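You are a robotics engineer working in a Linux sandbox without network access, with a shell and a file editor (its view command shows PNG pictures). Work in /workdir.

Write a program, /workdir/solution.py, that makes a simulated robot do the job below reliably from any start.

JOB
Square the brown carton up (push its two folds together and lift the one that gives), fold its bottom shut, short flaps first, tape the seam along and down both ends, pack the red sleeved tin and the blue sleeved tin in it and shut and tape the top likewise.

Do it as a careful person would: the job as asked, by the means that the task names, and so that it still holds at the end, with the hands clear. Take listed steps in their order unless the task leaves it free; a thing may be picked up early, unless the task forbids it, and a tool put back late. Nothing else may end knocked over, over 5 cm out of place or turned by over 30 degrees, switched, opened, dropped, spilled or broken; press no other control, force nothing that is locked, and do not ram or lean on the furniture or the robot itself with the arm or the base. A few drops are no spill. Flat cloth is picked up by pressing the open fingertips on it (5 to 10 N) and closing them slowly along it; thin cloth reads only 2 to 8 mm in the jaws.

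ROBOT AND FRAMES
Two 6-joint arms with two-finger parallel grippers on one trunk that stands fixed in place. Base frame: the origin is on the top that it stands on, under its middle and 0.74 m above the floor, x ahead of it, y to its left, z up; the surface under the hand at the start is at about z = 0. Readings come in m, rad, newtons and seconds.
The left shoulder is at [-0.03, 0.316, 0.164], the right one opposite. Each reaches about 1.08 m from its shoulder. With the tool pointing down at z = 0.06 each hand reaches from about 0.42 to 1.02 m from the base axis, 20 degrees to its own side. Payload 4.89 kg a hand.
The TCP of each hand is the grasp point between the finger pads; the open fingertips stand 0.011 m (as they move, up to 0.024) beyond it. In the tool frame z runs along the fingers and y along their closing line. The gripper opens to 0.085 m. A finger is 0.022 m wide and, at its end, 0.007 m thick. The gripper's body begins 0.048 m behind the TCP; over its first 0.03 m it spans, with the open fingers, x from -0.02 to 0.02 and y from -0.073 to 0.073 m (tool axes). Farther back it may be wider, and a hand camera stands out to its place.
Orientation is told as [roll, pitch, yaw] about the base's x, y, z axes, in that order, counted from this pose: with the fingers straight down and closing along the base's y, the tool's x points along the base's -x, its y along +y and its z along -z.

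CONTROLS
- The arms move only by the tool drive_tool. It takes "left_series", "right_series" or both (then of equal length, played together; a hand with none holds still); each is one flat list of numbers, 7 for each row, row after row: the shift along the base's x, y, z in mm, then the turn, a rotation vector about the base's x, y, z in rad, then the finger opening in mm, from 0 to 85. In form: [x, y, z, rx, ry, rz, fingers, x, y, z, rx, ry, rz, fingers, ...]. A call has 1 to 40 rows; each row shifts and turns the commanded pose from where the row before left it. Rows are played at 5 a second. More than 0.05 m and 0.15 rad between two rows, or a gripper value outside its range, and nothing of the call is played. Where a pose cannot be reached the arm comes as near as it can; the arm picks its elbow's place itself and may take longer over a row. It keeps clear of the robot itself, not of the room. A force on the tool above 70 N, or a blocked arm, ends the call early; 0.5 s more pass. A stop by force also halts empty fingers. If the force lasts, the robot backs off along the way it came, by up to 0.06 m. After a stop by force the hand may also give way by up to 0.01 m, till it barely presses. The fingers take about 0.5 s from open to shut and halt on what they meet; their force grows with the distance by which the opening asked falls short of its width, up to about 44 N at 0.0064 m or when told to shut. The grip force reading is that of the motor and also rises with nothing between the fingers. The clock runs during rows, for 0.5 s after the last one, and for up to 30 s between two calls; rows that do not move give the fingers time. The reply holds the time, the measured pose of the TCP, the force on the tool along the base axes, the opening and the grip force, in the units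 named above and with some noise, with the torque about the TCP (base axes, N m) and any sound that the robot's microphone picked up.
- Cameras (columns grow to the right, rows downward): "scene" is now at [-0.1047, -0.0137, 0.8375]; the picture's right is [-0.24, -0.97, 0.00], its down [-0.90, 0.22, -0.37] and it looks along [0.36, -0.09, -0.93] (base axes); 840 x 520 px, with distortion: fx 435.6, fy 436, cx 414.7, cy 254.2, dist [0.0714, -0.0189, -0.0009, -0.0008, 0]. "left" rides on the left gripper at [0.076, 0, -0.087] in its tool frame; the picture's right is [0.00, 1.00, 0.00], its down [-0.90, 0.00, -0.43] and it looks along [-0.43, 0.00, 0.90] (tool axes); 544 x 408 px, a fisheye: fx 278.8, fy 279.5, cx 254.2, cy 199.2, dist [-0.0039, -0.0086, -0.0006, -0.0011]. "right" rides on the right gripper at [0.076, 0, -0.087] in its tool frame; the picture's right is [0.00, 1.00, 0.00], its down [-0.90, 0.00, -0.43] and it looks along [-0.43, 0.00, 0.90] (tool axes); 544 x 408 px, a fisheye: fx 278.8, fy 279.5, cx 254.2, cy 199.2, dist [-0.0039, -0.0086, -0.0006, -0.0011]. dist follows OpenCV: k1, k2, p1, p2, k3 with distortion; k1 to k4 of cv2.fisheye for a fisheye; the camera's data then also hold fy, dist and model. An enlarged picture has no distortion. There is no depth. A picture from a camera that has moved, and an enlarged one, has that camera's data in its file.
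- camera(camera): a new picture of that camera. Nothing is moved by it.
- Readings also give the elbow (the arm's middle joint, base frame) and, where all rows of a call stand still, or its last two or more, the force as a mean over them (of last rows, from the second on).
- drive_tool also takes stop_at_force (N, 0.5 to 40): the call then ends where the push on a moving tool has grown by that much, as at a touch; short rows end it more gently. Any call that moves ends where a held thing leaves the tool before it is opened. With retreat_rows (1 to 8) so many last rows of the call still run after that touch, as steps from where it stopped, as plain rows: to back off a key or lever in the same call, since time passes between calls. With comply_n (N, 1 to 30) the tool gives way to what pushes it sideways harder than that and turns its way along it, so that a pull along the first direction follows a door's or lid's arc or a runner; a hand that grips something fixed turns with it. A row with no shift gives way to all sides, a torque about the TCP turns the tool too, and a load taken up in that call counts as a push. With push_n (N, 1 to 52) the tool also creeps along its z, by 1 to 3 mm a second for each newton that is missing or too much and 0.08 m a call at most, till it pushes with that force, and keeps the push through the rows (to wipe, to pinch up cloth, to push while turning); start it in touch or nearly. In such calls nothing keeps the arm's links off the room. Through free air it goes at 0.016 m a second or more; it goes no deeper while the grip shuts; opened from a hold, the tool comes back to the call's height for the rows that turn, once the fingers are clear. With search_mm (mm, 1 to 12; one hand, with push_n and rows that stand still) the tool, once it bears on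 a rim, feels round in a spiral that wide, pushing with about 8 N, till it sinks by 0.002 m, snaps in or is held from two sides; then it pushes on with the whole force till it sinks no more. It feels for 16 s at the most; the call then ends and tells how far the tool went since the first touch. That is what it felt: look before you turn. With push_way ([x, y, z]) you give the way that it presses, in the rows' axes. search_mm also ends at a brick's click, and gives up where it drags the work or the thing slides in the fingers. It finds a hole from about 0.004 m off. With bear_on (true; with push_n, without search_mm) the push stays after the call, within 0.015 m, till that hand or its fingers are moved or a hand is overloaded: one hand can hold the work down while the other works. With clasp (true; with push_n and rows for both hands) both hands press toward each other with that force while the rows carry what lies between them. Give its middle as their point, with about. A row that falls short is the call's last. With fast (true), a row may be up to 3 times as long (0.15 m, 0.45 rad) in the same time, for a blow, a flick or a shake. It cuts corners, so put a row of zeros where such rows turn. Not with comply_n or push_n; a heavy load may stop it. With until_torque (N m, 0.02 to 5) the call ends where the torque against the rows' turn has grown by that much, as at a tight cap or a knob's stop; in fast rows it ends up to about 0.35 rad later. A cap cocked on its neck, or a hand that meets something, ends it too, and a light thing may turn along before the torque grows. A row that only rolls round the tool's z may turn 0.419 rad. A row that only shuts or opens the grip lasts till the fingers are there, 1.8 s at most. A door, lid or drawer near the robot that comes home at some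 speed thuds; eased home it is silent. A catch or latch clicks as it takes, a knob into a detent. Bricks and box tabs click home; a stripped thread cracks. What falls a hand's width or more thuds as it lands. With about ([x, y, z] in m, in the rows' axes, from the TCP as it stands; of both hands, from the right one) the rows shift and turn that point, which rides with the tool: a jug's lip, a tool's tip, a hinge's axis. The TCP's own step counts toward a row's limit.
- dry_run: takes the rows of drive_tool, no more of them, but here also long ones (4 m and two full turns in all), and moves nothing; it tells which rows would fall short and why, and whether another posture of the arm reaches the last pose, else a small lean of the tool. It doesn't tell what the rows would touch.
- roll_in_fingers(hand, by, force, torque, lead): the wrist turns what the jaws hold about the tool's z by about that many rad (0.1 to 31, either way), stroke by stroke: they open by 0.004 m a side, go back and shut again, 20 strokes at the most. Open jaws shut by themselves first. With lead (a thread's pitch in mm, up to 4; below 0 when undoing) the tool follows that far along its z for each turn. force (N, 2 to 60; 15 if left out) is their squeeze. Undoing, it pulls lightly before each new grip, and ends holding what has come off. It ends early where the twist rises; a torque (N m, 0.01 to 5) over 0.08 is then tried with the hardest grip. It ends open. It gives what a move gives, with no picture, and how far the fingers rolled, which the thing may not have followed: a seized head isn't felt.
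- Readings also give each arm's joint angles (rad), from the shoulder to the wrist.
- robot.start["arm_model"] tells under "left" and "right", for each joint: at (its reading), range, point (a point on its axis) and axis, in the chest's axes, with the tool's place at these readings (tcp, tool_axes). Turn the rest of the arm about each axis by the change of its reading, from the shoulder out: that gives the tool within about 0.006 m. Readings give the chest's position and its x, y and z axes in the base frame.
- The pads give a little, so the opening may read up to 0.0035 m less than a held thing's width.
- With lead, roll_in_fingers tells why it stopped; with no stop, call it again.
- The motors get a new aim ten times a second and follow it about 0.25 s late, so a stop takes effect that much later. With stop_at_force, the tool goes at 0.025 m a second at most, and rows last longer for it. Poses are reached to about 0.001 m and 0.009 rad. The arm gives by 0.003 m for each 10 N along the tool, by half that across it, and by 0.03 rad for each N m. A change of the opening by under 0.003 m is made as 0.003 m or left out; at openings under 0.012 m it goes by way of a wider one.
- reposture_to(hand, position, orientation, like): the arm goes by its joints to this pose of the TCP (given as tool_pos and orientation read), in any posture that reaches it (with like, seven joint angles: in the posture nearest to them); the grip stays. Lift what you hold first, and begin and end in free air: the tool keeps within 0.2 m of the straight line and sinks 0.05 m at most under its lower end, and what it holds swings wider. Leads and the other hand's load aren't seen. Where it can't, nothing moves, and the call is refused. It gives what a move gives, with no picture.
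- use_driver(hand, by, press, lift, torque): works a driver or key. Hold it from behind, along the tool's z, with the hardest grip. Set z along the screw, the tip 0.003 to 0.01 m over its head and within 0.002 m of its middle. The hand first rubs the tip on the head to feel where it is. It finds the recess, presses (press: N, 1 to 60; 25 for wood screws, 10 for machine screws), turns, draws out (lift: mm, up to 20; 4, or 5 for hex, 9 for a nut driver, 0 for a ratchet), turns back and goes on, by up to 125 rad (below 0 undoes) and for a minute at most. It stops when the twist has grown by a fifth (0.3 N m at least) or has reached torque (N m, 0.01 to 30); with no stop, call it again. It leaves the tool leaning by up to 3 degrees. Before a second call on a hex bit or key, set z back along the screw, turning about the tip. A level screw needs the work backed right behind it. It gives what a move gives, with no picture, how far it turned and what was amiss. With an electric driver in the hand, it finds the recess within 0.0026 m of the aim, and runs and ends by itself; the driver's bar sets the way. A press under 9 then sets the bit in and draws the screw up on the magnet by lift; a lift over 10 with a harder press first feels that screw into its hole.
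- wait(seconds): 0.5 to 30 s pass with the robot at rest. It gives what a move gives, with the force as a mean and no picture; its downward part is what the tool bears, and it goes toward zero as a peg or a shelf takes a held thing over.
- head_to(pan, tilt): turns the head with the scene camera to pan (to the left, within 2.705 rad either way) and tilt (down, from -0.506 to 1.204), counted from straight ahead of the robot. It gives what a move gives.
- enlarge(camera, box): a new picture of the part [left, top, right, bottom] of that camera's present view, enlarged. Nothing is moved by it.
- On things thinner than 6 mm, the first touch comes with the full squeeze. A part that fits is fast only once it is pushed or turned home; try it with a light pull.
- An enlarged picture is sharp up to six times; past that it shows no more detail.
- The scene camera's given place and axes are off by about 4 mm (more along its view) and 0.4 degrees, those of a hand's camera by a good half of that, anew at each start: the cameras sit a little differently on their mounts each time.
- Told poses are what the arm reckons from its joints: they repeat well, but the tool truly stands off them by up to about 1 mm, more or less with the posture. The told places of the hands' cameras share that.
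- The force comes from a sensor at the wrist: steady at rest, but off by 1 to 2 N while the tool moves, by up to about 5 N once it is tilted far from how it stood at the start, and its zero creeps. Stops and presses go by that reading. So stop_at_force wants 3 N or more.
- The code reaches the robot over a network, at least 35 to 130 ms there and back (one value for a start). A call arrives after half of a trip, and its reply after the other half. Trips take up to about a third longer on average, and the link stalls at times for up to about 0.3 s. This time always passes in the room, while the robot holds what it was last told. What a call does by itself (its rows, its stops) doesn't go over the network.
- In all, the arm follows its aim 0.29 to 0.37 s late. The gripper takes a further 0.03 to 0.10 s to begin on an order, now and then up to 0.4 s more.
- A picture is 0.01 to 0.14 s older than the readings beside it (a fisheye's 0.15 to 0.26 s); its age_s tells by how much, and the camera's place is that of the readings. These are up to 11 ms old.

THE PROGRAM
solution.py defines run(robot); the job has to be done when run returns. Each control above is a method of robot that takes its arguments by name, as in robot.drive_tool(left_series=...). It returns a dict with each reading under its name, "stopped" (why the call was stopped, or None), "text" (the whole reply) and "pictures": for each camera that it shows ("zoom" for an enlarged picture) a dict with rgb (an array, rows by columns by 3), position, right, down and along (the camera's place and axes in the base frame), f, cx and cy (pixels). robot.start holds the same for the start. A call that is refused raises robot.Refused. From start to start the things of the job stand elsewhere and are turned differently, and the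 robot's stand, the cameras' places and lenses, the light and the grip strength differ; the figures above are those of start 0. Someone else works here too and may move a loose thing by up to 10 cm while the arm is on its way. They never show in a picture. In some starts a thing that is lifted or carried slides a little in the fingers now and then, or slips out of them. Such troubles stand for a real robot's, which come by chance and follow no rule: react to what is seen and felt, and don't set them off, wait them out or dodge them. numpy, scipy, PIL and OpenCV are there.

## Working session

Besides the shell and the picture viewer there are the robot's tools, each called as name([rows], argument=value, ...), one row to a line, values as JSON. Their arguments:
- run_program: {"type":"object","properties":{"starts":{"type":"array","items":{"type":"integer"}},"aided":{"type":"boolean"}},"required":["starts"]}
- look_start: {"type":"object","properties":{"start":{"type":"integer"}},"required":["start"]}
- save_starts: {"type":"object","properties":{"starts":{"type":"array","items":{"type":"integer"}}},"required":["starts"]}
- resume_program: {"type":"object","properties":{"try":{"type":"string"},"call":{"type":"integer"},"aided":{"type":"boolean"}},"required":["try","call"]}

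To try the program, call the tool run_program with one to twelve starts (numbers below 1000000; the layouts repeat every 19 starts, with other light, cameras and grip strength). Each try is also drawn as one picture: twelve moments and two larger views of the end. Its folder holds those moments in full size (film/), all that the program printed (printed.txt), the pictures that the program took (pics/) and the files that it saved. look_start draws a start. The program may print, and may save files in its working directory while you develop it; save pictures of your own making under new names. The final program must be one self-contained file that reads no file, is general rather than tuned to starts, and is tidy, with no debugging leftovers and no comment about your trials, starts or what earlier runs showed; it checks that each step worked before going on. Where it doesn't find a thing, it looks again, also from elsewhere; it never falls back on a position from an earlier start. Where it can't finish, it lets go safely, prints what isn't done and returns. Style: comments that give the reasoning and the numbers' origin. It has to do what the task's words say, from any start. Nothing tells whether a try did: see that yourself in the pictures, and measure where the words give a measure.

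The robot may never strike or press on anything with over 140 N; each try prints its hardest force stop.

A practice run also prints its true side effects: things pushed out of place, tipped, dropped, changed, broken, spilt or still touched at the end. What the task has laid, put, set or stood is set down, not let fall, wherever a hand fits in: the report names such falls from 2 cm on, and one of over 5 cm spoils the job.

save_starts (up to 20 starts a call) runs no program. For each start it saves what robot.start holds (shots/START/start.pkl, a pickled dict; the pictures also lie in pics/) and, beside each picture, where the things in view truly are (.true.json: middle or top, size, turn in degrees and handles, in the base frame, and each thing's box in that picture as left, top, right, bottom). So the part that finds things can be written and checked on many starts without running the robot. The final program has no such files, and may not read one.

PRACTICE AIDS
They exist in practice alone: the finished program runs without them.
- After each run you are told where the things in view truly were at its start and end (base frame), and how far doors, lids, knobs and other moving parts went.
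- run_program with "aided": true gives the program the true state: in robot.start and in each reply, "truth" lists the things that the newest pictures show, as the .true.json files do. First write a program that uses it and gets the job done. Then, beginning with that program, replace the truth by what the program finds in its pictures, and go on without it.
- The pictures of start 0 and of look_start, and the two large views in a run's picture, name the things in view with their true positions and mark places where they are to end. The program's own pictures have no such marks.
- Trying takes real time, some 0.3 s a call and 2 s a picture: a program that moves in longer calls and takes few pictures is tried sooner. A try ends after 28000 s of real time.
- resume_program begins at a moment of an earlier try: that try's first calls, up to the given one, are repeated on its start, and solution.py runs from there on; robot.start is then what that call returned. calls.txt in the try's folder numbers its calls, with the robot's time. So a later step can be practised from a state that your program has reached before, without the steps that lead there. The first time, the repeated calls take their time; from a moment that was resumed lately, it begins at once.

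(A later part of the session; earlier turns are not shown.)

View /workdir/v/a.png

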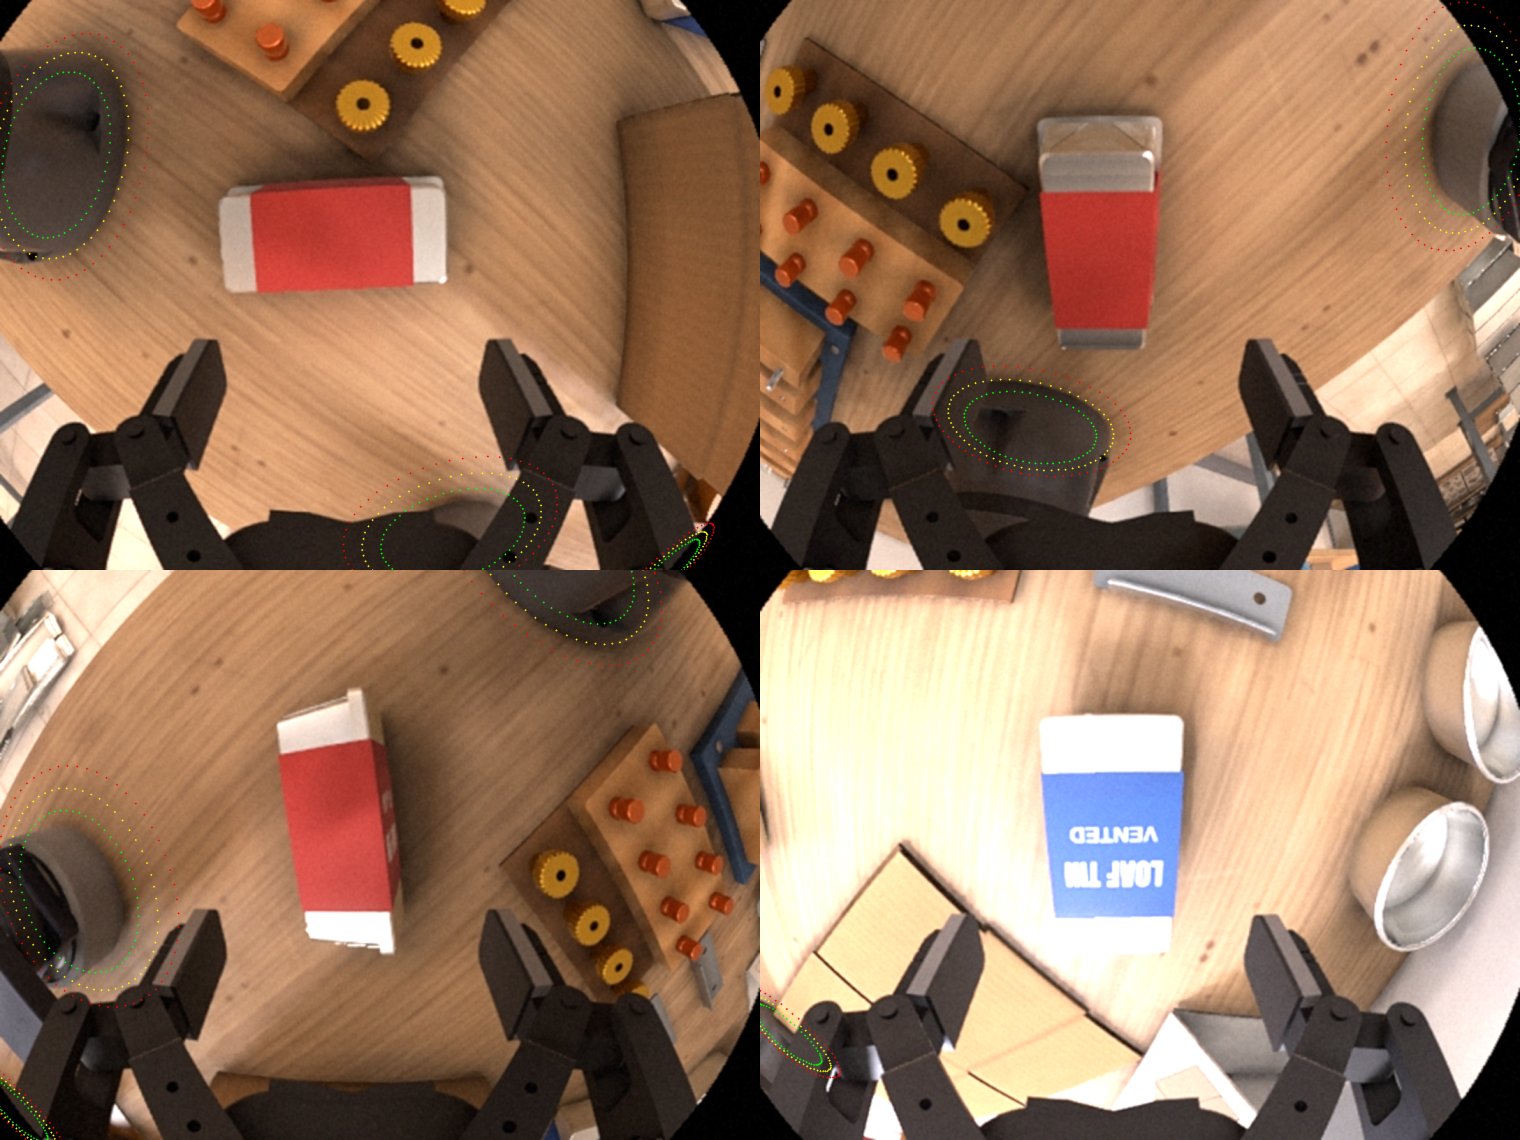

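```bash
cd /workdir; python - <<'EOF'
exec(open('/tmp/ed1.py').read())
f='b_arm.py'
cut(f,"MOUNTS = [","\n\ndef fingertip",'''MOUNTS = [(pose(foot * (X + Y)), np.array([half, half, height]))   # where the post and the arms stand on the table
          for foot, half, height in ((0 * Z, 0.05, 0.02), (SHOULDER, 0.085, 0.06), (SHOULDER * [1, -1, 1], 0.085, 0.06))]
''')
sub(f,'''        post = segment_distance(centres[..., None, :], centres[..., None, :], POST_FROM, POST_TO) - POST_RADII
''','''        post = segment_distance(centres[..., None, :], centres[..., None, :], POST_FROM, POST_TO) - POST_RADII
        held = centres[..., len(BALL_PART):, None, :]   # the controller does not keep this off the arm's first links
        links = segment_distance(held, held, a[..., None, :3, :], b[..., None, :3, :]) - RADII[:3] - load[:, 3:] - 0.01
''')
sub(f,'''        room = np.minimum(np.minimum(3 * own, limits), (post.min(-1) - radii).min(-1))
''','''        room = np.min([3 * own, limits, (post.min(-1) - radii).min(-1), links.min((-1, -2), initial=1)], 0)
''')
EOF
(dev/kall.sh 6 4 5 > /tmp/k.txt 2>&1 &) ; awk '/^175 /,0' runs/071_start44/log.txt | grep -vE 'rooms|camera|open:|find_box|fold_back|travel|withdraw|blue tin|enlarge|hand_picture|gun|pick|leave' | sed 's/; the commanded.*//; s/stopped in row//; s/the force on the tool changed by as much as was asked//' | cut -c1-190 | head -24; grep -o '"name": "end handle", "centre": [^]]*]' runs/071_start44/truth.jsonl | cut -c33- | uniq | sort | uniq -c
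```

```text
  BOX (303 -116 -124.2) up-1 [3, -3, 6, 0] a89 err(-3 -2 0.8) bb=4 bw=91 fb=1 rb=-1 rw=89
179 fold_short_flaps:2107 t=469 |l p[382,2,240] F[0.0,0.3,0.6] M[0.02,-0.04,0.05] w0.0 |r p[223,-232,240] F[-0.2,0.3,1.2] M[-0.1,0.01,0.0] w0.0
180 fold_short_flaps:2109 t=471 |l p[371,-16,245] F[1.3,2.7,0.6] M[0.05,-0.07,0.02] w0.0 |r p[236,-213,245] F[-1.6,-2.2,1.3] M[-0.13,0.0,-0.04] w0.0 STOP  8 (right hand): ; the 
  !!TROUBLE ("a move was stopped ( 8 (right hand): 
  BOX (303 -112 -119.6) up-1 [0, 0, 6, 0] a89 err(-4 -1 -0.6) bb=3 bw=94 fb=1 rb=1 rw=86
192 fold_short_flaps:2107 t=496 |l p[372,11,240] F[-0.5,0.4,0.4] M[-0.02,-0.09,0.07] w0.0 |r p[234,-234,240] F[0.3,-0.3,1.3] M[-0.02,0.09,0.03] w0.0
193 fold_short_flaps:2109 t=498 |l p[362,-7,245] F[1.6,3.5,0.3] M[0.04,-0.08,0.03] w0.0 |r p[245,-216,245] F[-2.1,-3.4,1.5] M[-0.04,0.01,0.0] w0.0 STOP  8 (right hand): ; the 
  !!TROUBLE ("a move was stopped ( 8 (right hand): 
  BOX (303 -110 -116.8) up-1 [0, 0, 6, 0] a89 err(-3 -3 -1.8) bb=3 fb=1 rb=1 rw=85
204 steer:2005/pinch:2013 t=521 |l p[240,-78,238] F[-0.7,0.0,1.0] M[0.01,-0.12,0.02] w40.0
205 pinch:2014/grip:524 t=523 |l p[240,-78,238] F[-0.4,0.2,1.4] M[-0.03,-0.07,0.03] w12.2
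206 pinch:2015/grip:524 t=525 |l p[240,-78,238] F[-1.4,0.7,1.4] M[-0.08,-0.23,0.04] w3.5
207 steer:2007 t=526 |l p[248,-75,238] F[-0.1,0.4,0.6] M[-0.08,-0.1,0.06] w3.5
208 steer:2008/grip:524 t=528 |l p[248,-75,238] F[0.1,-0.2,0.9] M[0.04,0.01,0.02] w19.8
209 steer:2009 t=529 |l p[253,-79,298] F[-0.6,0.7,0.6] M[-0.08,-0.09,0.02] w19.8
  BOX (303 -116 -125.0) up-1 [3, 0, 6, 0] a89 err(-4 -1 0.0) bb=3 bw=92 fb=1 rb=1 rw=88
216 fold_short_flaps:2107 t=546 |l p[383,0,241] F[0.2,0.3,0.7] M[0.0,0.0,0.05] w0.0 |r p[222,-232,240] F[0.6,0.0,1.4] M[-0.07,0.11,0.04] w0.0
217 fold_short_flaps:2109 t=549 |l p[372,-18,245] F[1.4,2.2,-0.1] M[0.04,-0.05,0.03] w0.0 |r p[236,-215,245] F[-1.3,-1.9,1.5] M[-0.13,0.02,-0.03] w0.0 STOP  8 (right hand): ; the 
  !!TROUBLE ("a move was stopped ( 8 (right hand): 
  BOX (305 -119 -118.8) up-1 [0, 0, 3, 0] a89 err(-2 -1 0.2) bb=3 bw=94 fb=1 rb=1 rw=86
228 steer:2005/pinch:2013 t=572 |l p[241,-83,238] F[-0.9,0.2,0.6] M[-0.01,-0.13,0.03] w40.0
229 pinch:2014/grip:524 t=574 |l p[241,-83,238] F[-0.7,0.2,0.5] M[0.0,-0.11,0.02] w12.2
230 pinch:2015/grip:524 t=575 |l p[241,-83,238] F[-0.7,-0.2,0.5] M[-0.03,-0.22,-0.01] w3.5
231 steer:2007 t=577 |l p[245,-74,238] F[-0.4,0.2,0.3] M[-0.05,-0.14,0.07] w3.5
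      2 [0.375, 0.057, 0.009]
      1 [0.375, 0.132, 0.009]
      1 [0.387, 0.077, 0.009]
```

```bash
cd /workdir; cat /tmp/k.txt; wc -l src/*; ls runs | tail -12
```

```text
   219 src/a_geo.py
   393 src/b_arm.py
   134 src/c_things.py
   527 src/d_see.py
  1042 src/e_job.py
  2315 total
065_start70
066_start70
067_start41
068_start41
069_start41
070_start41
071_start39
071_start44
071_start45
071_start46
071_start47
071_start61
```

```bash
cd /workdir; cat /tmp/k.txt; ps aux | grep -c kmock; cat dev/kall.sh; cat src/e_job.py | sed -n 1,520p
```

```text
4
#!/bin/bash
cd /workdir; L=${@:-0 1 3 4 5 6 7 8 9 10 11 12 13 14 15 16 17 18}
echo $L | tr ' ' '\n' | OMP_NUM_THREADS=1 xargs -P2 -n1 python dev/kmock.py 2>&1 | sort -n | sed 's/np.float64//g' | cut -c1-${W:-400}
# ------------------------------------------------------------------------------------------ plans

def tin_grip(lean, camera, at=0):
    """The tool in a tin's frame: across it and leant along it. The pads bear on its rim alone, so they reach well below that."""
    return pose([at, 0, 2 * TIN[2] - 0.01], leaning(X, lean, camera * X))


def gun_grip(lean, camera, at):
    """The tool in the gun's frame: across the handle, leant towards the nose."""
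    return pose([at, HANDLE_LINE, 0.032], leaning(X, lean, camera * X))


# The gun's handle lies too near the right arm's base for an upright hand, so that hand leans over the
# roll, the farther back the more it leans. For taping the left hand comes from behind the handle.
FETCH_GRIPS = [gun_grip(lean, camera, at) for lean, at in ((22, -0.054), (30, -0.058), (12, -0.05), (0, -0.045), (40, -0.07))
               for camera in (1, -1)]
TAPING_GRIP = gun_grip(-44, 1, -0.05)
PACKING_GRIPS = [tin_grip(10 * end, end, -0.015 * end) for end in (1, -1)]   # one grip, from either end
TIN_GRIPS = [tin_grip(lean, camera, 0.025 * lean / 45) for lean in (0, 15, -15, 30, -30, 45, -45) for camera in (1, -1)]
HIGH_GRIPS = [raised(grip, 0.014) for grip in TIN_GRIPS]   # for a tin that has fallen among other things
JAWS = {"gun": 0.05, **{name: OPEN for name in TINS}}   # the opening with which the hand comes
APPROACH = 0.08   # a grip is lined up from this far back, where the hand's camera sees the thing whole

LEG = 0.05        # how far the tape goes down each end wall, as the leaflet draws it
START_TILT, END_TILT, CUT_TILT = 5, 50, 36


def reaching(place, grip):
    """The tool lined up before a grip, at it, and lifted."""
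    return [drawn_back(place @ grip, APPROACH), place @ grip, raised(place @ grip, 0.05)]


def gun_pose(along, height, tilt):
    """In the box's ground frame, the gun with its roller's middle there, its handle tilted ahead of upright."""
    nose, roll_side = -Z * cos(tilt) - X * sin(tilt), Z * sin(tilt) - X * cos(tilt)
    return placed(ROLLER, np.array([along, 0, height]), np.column_stack([nose, roll_side, np.cross(nose, roll_side)]))


def taping_outline(box, grip):
    """The tool's main poses in taping: five while a hand holds ahead of it, then five with that hand behind."""
    top = box.top()
    wall, over = OUTER[0] + ROLLER_RADIUS, top + ROLLER_RADIUS
    return [box.ground() @ gun_pose(*where) @ grip for where in (
        (-wall - 0.03, top - LEG, START_TILT), (-wall, top - LEG, START_TILT), (-wall, top - 0.03, START_TILT),
        (-wall, over, START_TILT), (-0.07, over, START_TILT + 5), (0.06, over, 40), (wall, over, END_TILT),
        (wall, top - LEG, END_TILT), (wall, top - LEG, CUT_TILT), (wall + 0.03, top - LEG, CUT_TILT))]


def fold_edge(flat, lean, side, along, height):
    """A half open hand beside a fold, touching it with the fingertips' inner edges only.

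    Flat finger faces would pinch both layers of card and lock the fold.
    """
    rotation = leaning(side * X, lean, side * X)
    return flat @ touching(np.array([along, 0, height]), rotation, 0.05, -side * X)


def fixed_fold_hand(flat, gap, height=0.004, lean=10):
    return fold_edge(flat, lean, -1, FIXED_FOLD - gap, height)


def giving_fold_hand(flat, angle, gap, lift):
    """The hand at the fold that gives, when the narrow wall under it stands at this angle."""
    return fold_edge(flat, 15, 1, INNER[0] + 2 * INNER[1] * cos(angle) + gap, CARD + 2 * INNER[1] * sin(angle) + lift)


def lying_box(flat):
    return Box(flat @ pose(0 * Z, turn(X, -90)))


def flap_hand(ground, hinge, outward, rotation, angle, radius=0.055):
    """Shut fingertips on the outside of a flap that is folded in by this angle."""
    push = -outward * cos(angle) - Z * sin(angle)
    point = hinge + (Z * cos(angle) - outward * sin(angle)) * radius - push * CARD
    return ground @ touching(point, rotation, SHUT, push)


def corner_grips(*ends):
    """In a long flap's frame, pinches on its corners, leant so far that the gripper's links stay beyond the box's end."""
    return [pose([end * (INNER[0] - 0.012), CARD / 2, 0.05], leaning(end * X, lean, camera * X))
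            for end, lean, camera in product(ends, (62, 55, 70), (1, -1))]


def least_room(*moves):
    return min(move.room for move in moves)


def is_at(place, site):
    """Near enough for the moves that were planned for a site to have room still."""
    return is_near(place, site, 0.008, 3.5)


def shift_to(box, axis, goal):
    """The shift over the table (x, y, yaw) that lines a box's own axis up with that of a pose."""
    return np.array([*(goal - box.frame)[:2, 3], wrapped(heading(goal[:3, :3] @ axis) - heading(box.frame[:3, :3] @ axis), 180)])


def half_way(box, site):
    return pose((site - box.frame)[:3, 3] / 2) @ box.frame


def upside_down(site, shut=()):
    return Box(site @ pose(0 * Z, turn(X, 180)), shut)


def swept(*moves):
    """All balls of the arms and of what they move, along these moves."""
    return np.vstack([part.reshape(-1, 4) for move in moves for part in (move.balls, move.moved)])


class Planner:
    """Chooses places on the table and the hands' moves. Nothing here moves the robot."""

    def __init__(self, cell):
        self.cell = cell
        self.left, self.right = cell.arms

    @contextmanager
    def supposing(self, without=(), **blocks):
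        """For a while, reckon with these blocks too, and without those named."""
        kept = self.cell.blocks
        self.cell.blocks = {name: part for name, part in {**kept, **blocks}.items() if name not in without}
        try:
            yield
        finally:
            self.cell.blocks = kept

    def floor_room(self, frames, balls, skip=()):
        """For each pose, the least room of these balls, laid out from it."""
        return self.cell.room_at(laid_out(frames, balls), skip).min(-1)

    def moving(self, move, frames, balls, name):
        """Count the room of the thing that a move takes through these poses toward the move's room."""
        room = self.floor_room(frames, balls, [name])
        move.moved, move.room = laid_out(frames, balls), min(move.room, room[np.argmax(room > 0):].min())   # it may start in touch
        if move.room <= 0 or room.min() < min(room[0] - 0.003, 0):
            raise Trouble(f"no room to move the {name}")

    @staticmethod
    def best(candidates, moves_of, what, count=25):
        """The first candidate whose moves have room enough, else the roomiest of the first so many; and its moves."""
        found = []
        for candidate in candidates[:count]:
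            with suppress(Trouble):
                found.append((candidate, moves_of(candidate)))
                if least_room(*found[-1][1]) > ENOUGH:
                    break
        if not found:
            raise Trouble(f"no room {what}")
        return max(found, key=lambda result: least_room(*result[1]))

    # ---- places

    def carrying(self, arms, name, place, grips, spots):
        """The move that takes a loose thing to one of the spots by one of the grips, earlier ones by preference."""
        return self.cell.choose_arm(arms, [Move(reaching(place, grip) + reaching(spot, grip), (spot, grip)) for spot in spots for grip in grips], JAWS[name], name)

    def handling(self, arm, name, spots, grip):
        """For each spot, an arm's room to take a loose thing from there, or to set it down."""
        moves = [Move(reaching(spot, grip)) for spot in spots]
        lifted = self.cell.rate(arm, [Move(move.poses[2:]) for move in moves], JAWS[name], load_of(name, grip), name)
        return np.minimum(self.cell.rate(arm, moves, JAWS[name], work=name), lifted)

    def parking(self, name, spots, grips, reserved):
        """Those spots for a loose thing from which the left hand can take it, the best first, and their rooms.

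        The thing had better be clear of the `reserved` balls, though the arms may find other moves.
        """
        balls = BALLS[name]
        room = self.floor_room(spots, balls, [name])
        spots, room = spots[room > 0.008], room[room > 0.008]
        clear = (map_value(map_of(reserved), apply(spots, balls[:, :3])) - balls[:, 3]).min(-1) + 0.01
        merit = np.minimum(room, PLENTY) + np.minimum(clear, PLENTY) - np.linspace(0, 0.006, len(spots))
        order = np.argsort(-merit)[:1000]
        handy = np.max([self.handling(self.left, name, spots[order], grip) for grip in grips], 0)
        ranks = [k for k in np.argsort(-merit[order] - 2 * np.minimum(handy, PLENTY)) if handy[k] > 0.004]
        return spots[order][ranks], np.minimum(handy, np.minimum(room, clear)[order])[ranks]

    def tin_spots(self, name, place, site, reserved):
        """Where a tin can wait until it is packed; none if it can stay."""
        spots = [on_table(*spot) for spot in product(sweep(-0.04, 0.56, 0.012), sweep(-0.2, 0.35, 0.012), (0, 45, 90, 135))]
        spots.sort(key=lambda spot: norm(spot[:3, 3] - place[:3, 3]))
        with self.supposing(without=["carton"], box=Box(site, (-1,)).solid()):
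            if any(self.parking(name, place[None], PACKING_GRIPS, reserved)[1] > ENOUGH):
                return []
            spots = self.parking(name, np.array(spots), PACKING_GRIPS, reserved)[0]
        if not len(spots):
            raise Trouble(f"no free spot for the {name}")
        return [spot @ on_table(0, 0, yaw) for spot in spots[:12] for yaw in (0, 180)]

    def handing_over(self, site, home, reserved):
        """The right hand's move that lays the gun where the left hand can take it by its taping grip."""
        spots = np.array([on_table(*spot) for spot in product(sweep(0.18, 0.44, 0.02), sweep(-0.6, -0.2, 0.02), range(105, 300, 15))])
        with self.supposing(box=upside_down(site).roofed()):
            spots, rooms = self.parking("gun", spots, [TAPING_GRIP], reserved)
            spots, rooms = spots[rooms > 0][:150], rooms[rooms > 0][:150]
            moves = [Move(reaching(home, fetch) + reaching(spot, fetch), spot) for spot in spots for fetch in FETCH_GRIPS]
            rooms = np.minimum(self.cell.rate(self.right, moves, JAWS["gun"], work="gun"), np.repeat(rooms, len(FETCH_GRIPS)))
        if not (rooms > 0).any():
            raise Trouble("no spot to pass the gun from hand to hand")
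        move = moves[self.cell.merit(rooms).argmax()]
        move.room, move.moved = rooms[moves.index(move)], laid_out(move.way, GUN_BALLS)
        return move

    def taping_site(self, gun):
        """Where the box is to stand, and all moves made there.

        The seam has to lie about diagonal, so that the left arm has the gun at its own side.
        """
        sites = np.array([on_table(*site) for site in product(sweep(0.26, 0.365, 0.015), sweep(-0.2, 0.01, 0.015), (45, 35, 55))])
        free = self.floor_room(sites, footprint(-0.125, 0.125, OUTER[1]))
        sites, free = sites[free > 0.01], free[free > 0.01]
        moves = [Move(taping_outline(upside_down(site), TAPING_GRIP) + taping_outline(Box(site, (-1,)), TAPING_GRIP)) for site in sites]
        with self.supposing(without=["gun"]):
            room = np.minimum(self.cell.rate(self.left, moves, HANDLE_WIDTH, load_of("gun", TAPING_GRIP)), free)
        cost = [0.03 * norm((table_place(site) - [0.29, 0, 45]) * [1, 0.7, 0.003]) for site in sites]
        order = np.argsort(cost - np.minimum(room, PLENTY))

        def moves_of(site):
            with self.supposing(without=["gun"]):
                moves = self.closing(upside_down(site)) + self.closing(Box(site, (-1,)))
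            return moves + [self.handing_over(site, gun, swept(*moves))]

        return self.best(sites[order[room[order] > 0]], moves_of, "to tape the box")

    def turning_site(self, site):
        """Where the box is to be turned over and which way round, and the moves from the taping site and back."""
        places = [on_table(*place) for place in product(sweep(0.21, 0.33, 0.03), sweep(-0.2, 0.04, 0.04), (25, 5))]
        places = sorted(np.array(places)[self.floor_room(places, footprint(-0.14, 0.14, OUTER[1])) > 0.015], key=lambda place: apart(place, site)[0])

        def moves_of(candidate):
            place, sense = candidate
            first = self.rolling(upside_down(place, (-1,)), Y, sense, place)
            second = self.rolling(Box(first[0].way, (-1,)), Y, sense, place)
            return [*first, *second, *self.rolling(upside_down(site, (-1,)), Y, 0, place), self.steering(Box(second[0].way, (-1,)), site)]

        return self.best(list(product([site, *places], (1, -1))), moves_of, "to turn the box over", 150)

    def squaring_sites(self):
        sites = [on_table(*site) for site in product(sweep(0.18, 0.33, 0.015), sweep(-0.24, 0.14, 0.02), (-90, -83, -76, -68, -60, -100))]
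        return np.array(sites)[self.floor_room(sites, CARTON_POINTS, ["mounts"]) > 0.005]

    def squaring_site(self, flat, taping_site, others=()):
        """Whether the flat carton is to stay or lie at another site, how far it is to slide as it opens, and the moves up to the taping site."""
        candidates = list(product([flat, *others], (0, 0.04, -0.04, 0.08, -0.08, -0.12)))
        pairs = [self.squaring(*candidate) for candidate in candidates]
        with self.supposing(carton=[(np.array([giving.way for _, giving in pairs]), UPPER_WALL)]):
            room = np.min([self.cell.rate(arm, moves, 0.05, work="carton") for arm, moves in zip(self.cell.arms, zip(*pairs))], 0)
        ends = np.array([site @ pose(X * slide) for site, slide in candidates])
        leaning_over = footprint(FIXED_FOLD - CLUTTER_HEIGHT, INNER[0], FLAT_HALF_WIDTH)   # what it covers when it is folded past square
        room = np.min([room, self.floor_room(ends, leaning_over, ["mounts", "carton"]),
                       self.floor_room([site for site, _ in candidates], CARTON_POINTS, ["mounts", "carton"]) + 0.003], 0)
        # Best of all it stays where it is, and ends near the taping site.
        cost = [0.3 * norm(end[:3, 3] - taping_site[:3, 3]) + 0.1 * abs(slide) + 0.04 * (site is not flat)
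                + 0.1 * norm(site[:3, 3] - flat[:3, 3]) for end, (site, slide) in zip(ends, candidates)]
        order = np.argsort(cost - 6 * np.minimum(room, PLENTY))

        def moves_of(k):
            box = lying_box(ends[k])
            with self.supposing(without=["carton"]):
                fixed, giving = self.together(*pairs[k])
                rolls = self.rolling(box, X, -1, half_way(box, taping_site))
                fixed.moved = laid_out([blend(flat, candidates[k][0], share) for share in (0.5, 1)] + [ends[k]], CARTON_POINTS)
                return [fixed, giving, *rolls, self.steering(Box(rolls[0].way), taping_site)]

        chosen, moves = self.best(order[room[order] > 0], moves_of, "to square the carton", 100)
        return candidates[chosen], moves
< truncated lines 272-287 >
... 0.012, 0),
                  *[giving_fold_hand(frame, angle, 0, 0) for frame, angle in stations[2:]]]
        return Move(fixed), Move(giving, [frame @ pose(2 * INNER[1] * (X * cos(angle) + Z * sin(angle))) for frame, angle in stations])

    def together(self, fixed, giving):
        """Rate the two moves of squaring. The upper wall rises to the height of the arms' shoulders."""
        with self.supposing(without=["box"], carton=[(np.array(giving.way), UPPER_WALL)]):
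            self.cell.choose(self.right, [giving], 0.05, work="carton")   # the left hand leaves when the walls are upright
            return self.cell.choose(self.left, [fixed], 0.05, work="carton", beside=giving.balls[:6]), giving

    @staticmethod
    def floor_way(place, goal, room_at):
        """Corners (x, y, yaw) of a way over the table; room_at gives the room at each of a list of poses."""
        start, end = table_place(place), table_place(goal)
        end[2] = start[2] + wrapped(end[2] - start[2])
        return find_path(lambda places: room_at([on_table(*place) for place in places]), start, end, np.array([0.05, 0.05, 15]), 0.012)

    def sliding(self, place, grip, goal):
        """The right hand's poses that slide the gun over the table; none if things are in the way."""
        def room_at(places):
            arm_room = self.cell.rate(self.right, [Move([place @ grip]) for place in places], HANDLE_WIDTH, work="gun")
            return np.minimum(arm_room, self.floor_room(places, GUN_BALLS, ["gun"]))

        with suppress(Trouble):
            corners = self.floor_way(place, goal, room_at)
            return [on_table(*place) @ grip for a, b in zip(corners, corners[1:]) for place in np.linspace(a, b, 9)[1:]]

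    def dragging(self, flat, site):
        """One hand's move that slides the flat carton under two fingertips."""
        corners, way = self.floor_way(flat, site, lambda places: self.floor_room(places, CARTON_POINTS, ["carton", "mounts"])), [flat]
        for a, b in zip(corners, corners[1:]):
            # The fingertips turn it only while it also slides, by 0.4 m a radian; in a tight turn they go round in circles.
            circles = max(0, int(np.ceil((0.4 * np.radians(abs(b - a)[2]) - norm((b - a)[:2])) / (2 * np.pi * 0.01))))
            for share in np.linspace(0, 1, max(5, 6 * circles)):
                angle = 360 * circles * share
                way.append(on_table(*a + (b - a) * share + 0.01 * (circles > 0) * (X * cos(angle) + Y * sin(angle))))
        way.append(site)

        holds = [touching(np.array([at, 0, 0.011]), leaning(X, lean, camera * X), OPEN, -Z)
                 for at in (0.04, 0, 0.09) for lean in (0, -15, 15, -30, 30) for camera in (1, -1)]
        return self.drawing("carton", way, holds, OPEN)

    def freeing(self, name, place):
        """One hand's move that slides a cornered tin under its shut fingertips to where it can be gripped."""
        steps = [(far * cos(angle), far * sin(angle), 0) for far in (0.05, 0.08, 0.12) for angle in range(0, 360, 30)]
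        holds = [touching(LOOSE_HEIGHT * Z, turn(Z, yaw) @ leaning(X, lean, camera * X), SHUT, -Z)
                 for lean in (15, 30, 45) for yaw in range(0, 360, 45) for camera in (1, -1)]

        def moves_of(goal):
            way = [blend(place, goal, share) for share in sweep(0, 1, 0.125)]
            self.carrying(self.cell.arms, name, goal, TIN_GRIPS, [goal])
            move = self.drawing(name, way, holds, SHUT)
            self.moving(move, way, TIN_BALLS, name)
            return [move]

        goals = shifted(place, np.array(steps))
        return self.best(goals[self.floor_room(goals, TIN_BALLS, [name]) > 0.005], moves_of, f"to get at the {name}", 36)[1][0]

    def drawing(self, name, way, holds, opening):
        """The move that presses on a thing by one of the holds and takes it along a way."""
        moves = [Move([raised(way[0] @ hold, 0.06), *[place @ hold for place in way], raised(way[-1] @ hold, 0.06)], way[-1]) for hold in holds]
        return self.cell.choose_arm(self.cell.arms, moves, opening, name)

    def rolling(self, box, axis, sense, goal):
        """Both hands' moves that roll the clasped box a quarter turn about its own x or y axis.

        One hand's two fingertips turn it, the other's shut tips are the pivot. `sense` is 1, -1, or 0
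        for no roll; meanwhile that axis goes over the table to line up with that of the pose `goal`.
        """
        # A box that is only shifted can be taken higher up, by steeper hands.
        middle, cones = (box.frame[:3, 3], (56, 48, 64)) if sense else (box.frame[:3, 3] + Z * 0.025, (64, 72, 78))
        half, about = OUTER @ axis, box.frame[:3, :3] @ axis
        leftward = about * np.sign(about[1])
        # The box is lifted, turned and set down. It may lag behind the hand, so it never sinks while it turns.
        shares = np.array([0, *sweep(0, 1, 1 / 12), 1])
        unrolled = shifted(box.frame, shares[:, None] * shift_to(box, axis, goal))
        frames = np.array([frame @ pose(0 * Z, turn(axis, 90 * sense * share)) for frame, share in zip(unrolled, shares)])
        frames[:, 2, 3] -= [box.lowest(frame) for frame in frames]
        frames[1:-1, 2, 3] = np.maximum.accumulate(frames[1:-1, 2, 3]) + 0.012
        unrolled[:, 2, 3] = frames[:, 2, 3]

        def clasping(outward, cone, swing, opening):
            rotation = axes(-outward * cos(cone) - turn(leftward, swing) @ Z * sin(cone), outward)
            tool = touching(middle + outward * (half - 0.002), rotation, opening, -outward)   # 2 mm each make 5 N
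            steps = (frames if opening else unrolled) @ inverse(box.frame)
            near, far = ([raised(step @ pose(outward * gap) @ tool, lift) for step in steps[[0, -1]]] for gap, lift in ((0.02, 0), (0.04, 0.02)))
            return Move([far[0], near[0], *steps @ tool, near[1], far[1]], frames[-1])

        pairs = []
        for turner in self.cell.arms:
            choices = []
            for arm, outward in ((self.left, leftward), (self.right, -leftward)):
                if arm is turner:   # it swings through a quarter turn, so it starts 45 degrees back
                    opening, swings = 0.06, np.array([0, 15, -15, 30, -30]) - 45 * sense * np.sign(about[1])
                else:
                    opening, swings = SHUT, (0, 25, -25, 50, -50)
                choices += [[clasping(outward, cone, swing, opening) for cone in cones for swing in swings], opening]
            with self.supposing(box=carried(box.solid(), frames[np.pad(range(len(frames)), 2, "edge")] @ inverse(box.frame))), suppress(Trouble):
                pairs.append(self.cell.choose_pair(*choices, "box"))
        if not pairs:
            raise Trouble("the arms have no room to roll the box")
        pair = pairs[self.cell.merit(np.array([least_room(*pair) for pair in pairs])).argmax()]
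        self.moving(pair[0], frames, box.points(), "box")
        return pair

    def steering(self, box, site):
        """One hand's move that slides the standing box to a site, holding it by an upper long flap."""
        ground, grips, folded = box.ground(), [], max(box.folded[2:]) > 20
        way, opening = [blend(ground, site, share) for share in sweep(0, 1, 0.25)], 0.03 if folded else 0.04
        rim = [pose([0, CARD / 2, FLAP - 0.012], leaning(X, lean, camera * X)) for lean in (0, 15, -15, 30, -30) for camera in (1, -1)]
        for crease, angle in map(box.long_flap, (1, -1)):
            grips += [inverse(ground) @ crease @ pose(0 * Z, turn(X, angle)) @ grip for grip in (corner_grips(1, -1) if folded else rim)]

        def moves_of(arm):
            moves = [Move([drawn_back(ground @ grip, 0.06), *[place @ grip for place in way], drawn_back(site @ grip, 0.06)]) for grip in grips]
            return [self.cell.choose(arm, moves, opening, work="box")]

        with self.supposing(box=carried(box.blocks(), [ground, *way, site] @ inverse(ground))):
            move, = self.best(self.cell.arms, moves_of, "to take the box by a flap")[1]
        self.moving(move, way, footprint(-OUTER[0], OUTER[0], OUTER[1]), "box")
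        return move

    def short_folding(self, box):
        """Both hands' moves that fold a short flap each, so that their pushes cancel."""
        ground, top = box.ground(), box.top()

        def moves(outward):
            hinge, found = outward * INNER[0] + Z * (top - 2 * CARD), []
            for lean, aside, camera in product((20, 10, 30), (0, 10, -10), (1, -1)):
                rotation = turn(X, aside) @ leaning(outward, lean, camera * outward)
                poses = [flap_hand(ground, hinge, outward, rotation, angle) for angle in (-20, *sweep(0, 120, 10), 90, 50)]
                found.append(Move([raised(poses[0], 0.05), *poses, raised(poses[-1], 0.06)]))
            return found

        with self.supposing(box=box.body(*[([0, side * INNER[1], top], [INNER[0], CARD, FLAP]) for side in (1, -1)])):
            return self.cell.choose_pair(moves(X), SHUT, moves(-X), SHUT, "box")

    def long_folding(self, box):
        """The moves that turn one long flap by its corner, hold the short ones down meanwhile, and shut each long one."""
        ground, top = box.ground(), box.top()

        def shutting(outward):
            hinge, found = outward * INNER[1] + Z * (top - CARD), []
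            for lean, aside, camera in product((35, 25, 45), (0, 20, -20), (outward, -outward, X, -X)):
                rotation = turn(Y, aside) @ leaning(outward, lean, camera)
                poses = [flap_hand(ground, hinge, outward, rotation, angle) for angle in (-20, *sweep(-5, 93, 10), 60, 30)]
                found.append(Move([pose(ground[:3, :3] @ outward * 0.03 + Z * 0.03) @ poses[0], *poses, raised(poses[-1], 0.06)]))
            return found

        (crease, folded), pinches = box.long_flap(1), []
        for grip in corner_grips(1):
            poses = [crease @ pose(0 * Z, turn(X, angle)) @ grip for angle in (*np.linspace(folded, 48, 7), 32, 18)]
            pinches.append(Move([drawn_back(poses[0], 0.06), *poses, drawn_back(poses[-1], 0.06)]))
        holds = [ground @ touching(np.array([0, -0.03, top - 2 * CARD]), leaning(-Y, lean, camera * Y), OPEN, -Z)
                 for lean, camera in product((0, 5), (-1, 1))]
        with self.supposing(box=box.body(*[([0, side * INNER[1], top], [INNER[0], CARD, FLAP]) for side in (1, -1)])):
            pinch, hold = self.cell.choose_pair(pinches, 0.03, [Move([raised(hold, 0.11), hold]) for hold in holds], OPEN, "box")
        with self.supposing(box=box.body()):
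            right = self.cell.choose(self.right, shutting(-Y), SHUT, work="box", beside=pinch.balls[-4:])
            return pinch, hold, right, self.cell.choose(self.left, shutting(Y), SHUT, work="box", beside=right.balls[-4:])

    def taping(self, box, grip=TAPING_GRIP):
        """The outline of the left hand's move with the gun, and the right hand's holds ahead of it and behind it."""
        def holds(places, yaws):
            """The open hand across the seam, a fingertip on each long flap."""
            tools = [box.ground() @ touching(np.array([at, 0, box.top()]), turn(Z, yaw) @ leaning(X, lean, camera * X), 0.065, -Z)
                     for at, yaw, lean, camera in product(places, yaws, (40, 25, 55, 10), (1, -1))]
            return [Move([raised(tool, 0.07), tool]) for tool in tools]

        with self.supposing(without=["gun"], box=box.body()):
            taper = self.cell.choose(self.left, [Move(taping_outline(box, grip))], HANDLE_WIDTH, load_of("gun", grip), "box")
            ahead = self.cell.choose(self.right, holds((0.05, 0.07, 0.03), (-20, -35, 0, -50)), 0.065, work="box", beside=taper.balls[:5])
            behind = self.cell.choose(self.right, holds((-0.075, -0.06), (180, 165, 195, 150, 210)), 0.065, work="box", beside=taper.balls[5:])
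        return taper, ahead, behind

    def peeking(self, box):
        """A move of the left hand to where its camera sees the box's far end wall."""
        moves = [Move([box.ground() @ pose([out, 0, box.top() + up], leaning(X, lean, camera * X))])
                 for out, up, lean, camera in product((0.19, 0.16), (0.04, 0.08), (45, 30, 15), (1, -1))]
        return self.cell.choose(self.left, moves, self.left.opening)

    def packing(self, box, corner):
        """The left hand's move that lays a tin lengthwise in one of two opposite corners, and then pushes it to the wall.

        The knuckles have only 7 mm to either side in the box (14 mm with shut fingers), so the hand goes
        in along its middle and then swings about them. Two fingers do not fit beside two tins, so the
        tins lie staggered and are held near their outer ends.
        """
        ground = box.ground() @ on_table(0, 0, 90 + 90 * corner)
        tool, rim = pose(Z * 2 * CARD) @ PACKING_GRIPS[0], box.top() - CARD + FLAP
        knuckles = drawn_back(tool, 0.095)[:3, 3]
        poses = [ground @ pose([-out, aside, height]) @ placed(knuckles, knuckles, turn(X, swing)) @ tool for out, aside, swing, height in (
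            (0.02, 0, 0, rim + 0.03), (0.02, 0, 0, 0.074), (0.035, 0.003, 11, 0.062), (0.035, 0.003, 11, 0.003),
            (0.02, -0.007, -12, 0.074), (0.02, -0.007, -12, 0.014), (0.02, 0.001, 5, 0.014))]
        with self.supposing(box=box.walls()):
            return self.cell.choose(self.left, [Move(poses)], 2 * TIN[1], work="box")


# -------------------------------------------------------------------------------------------- job

TRIES = 6   # for each action of a step


class Job:
    """The steps of the job, and where the things are believed to be."""

    def __init__(self, robot):
        self.cell = Cell(robot)
        self.eyes, self.plan = Eyes(self.cell), Planner(self.cell)
        self.left, self.right = self.cell.arms
        self.places = {}       # of the things that lie on the table
        self.parked = {}       # where the tins are out of the way
        self.held = {}         # for a hand's side: the name of what it holds, its grip, and where that lay
        self.packed = set()
        self.box = None        # once the carton has been opened
        self.shapes = []       # what else may have become of the box since it was last seen
        self.squaring_site = self.rolling_site = self.taping_site = self.turning_site = self.sense = None
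        self.gun_spot = self.gun_home = self.reserved = None
        self.gun_stays = self.shoved = False

    # ---- keeping track

    def set_place(self, name, place):
        self.places[name] = place
        self.cell.blocks[name] = blocks_of(name, place)

    def forget(self, name):
        self.places.pop(name, None)
        self.cell.blocks.pop(name, None)

    def set_box(self, box, *shapes):
        self.box, self.shapes = box, list(shapes)
        self.cell.blocks["box"] = box.blocks() if box else []

    @staticmethod
    def holds(arm, name):
        return WIDTHS[name][0] < arm.width < WIDTHS[name][1]
```

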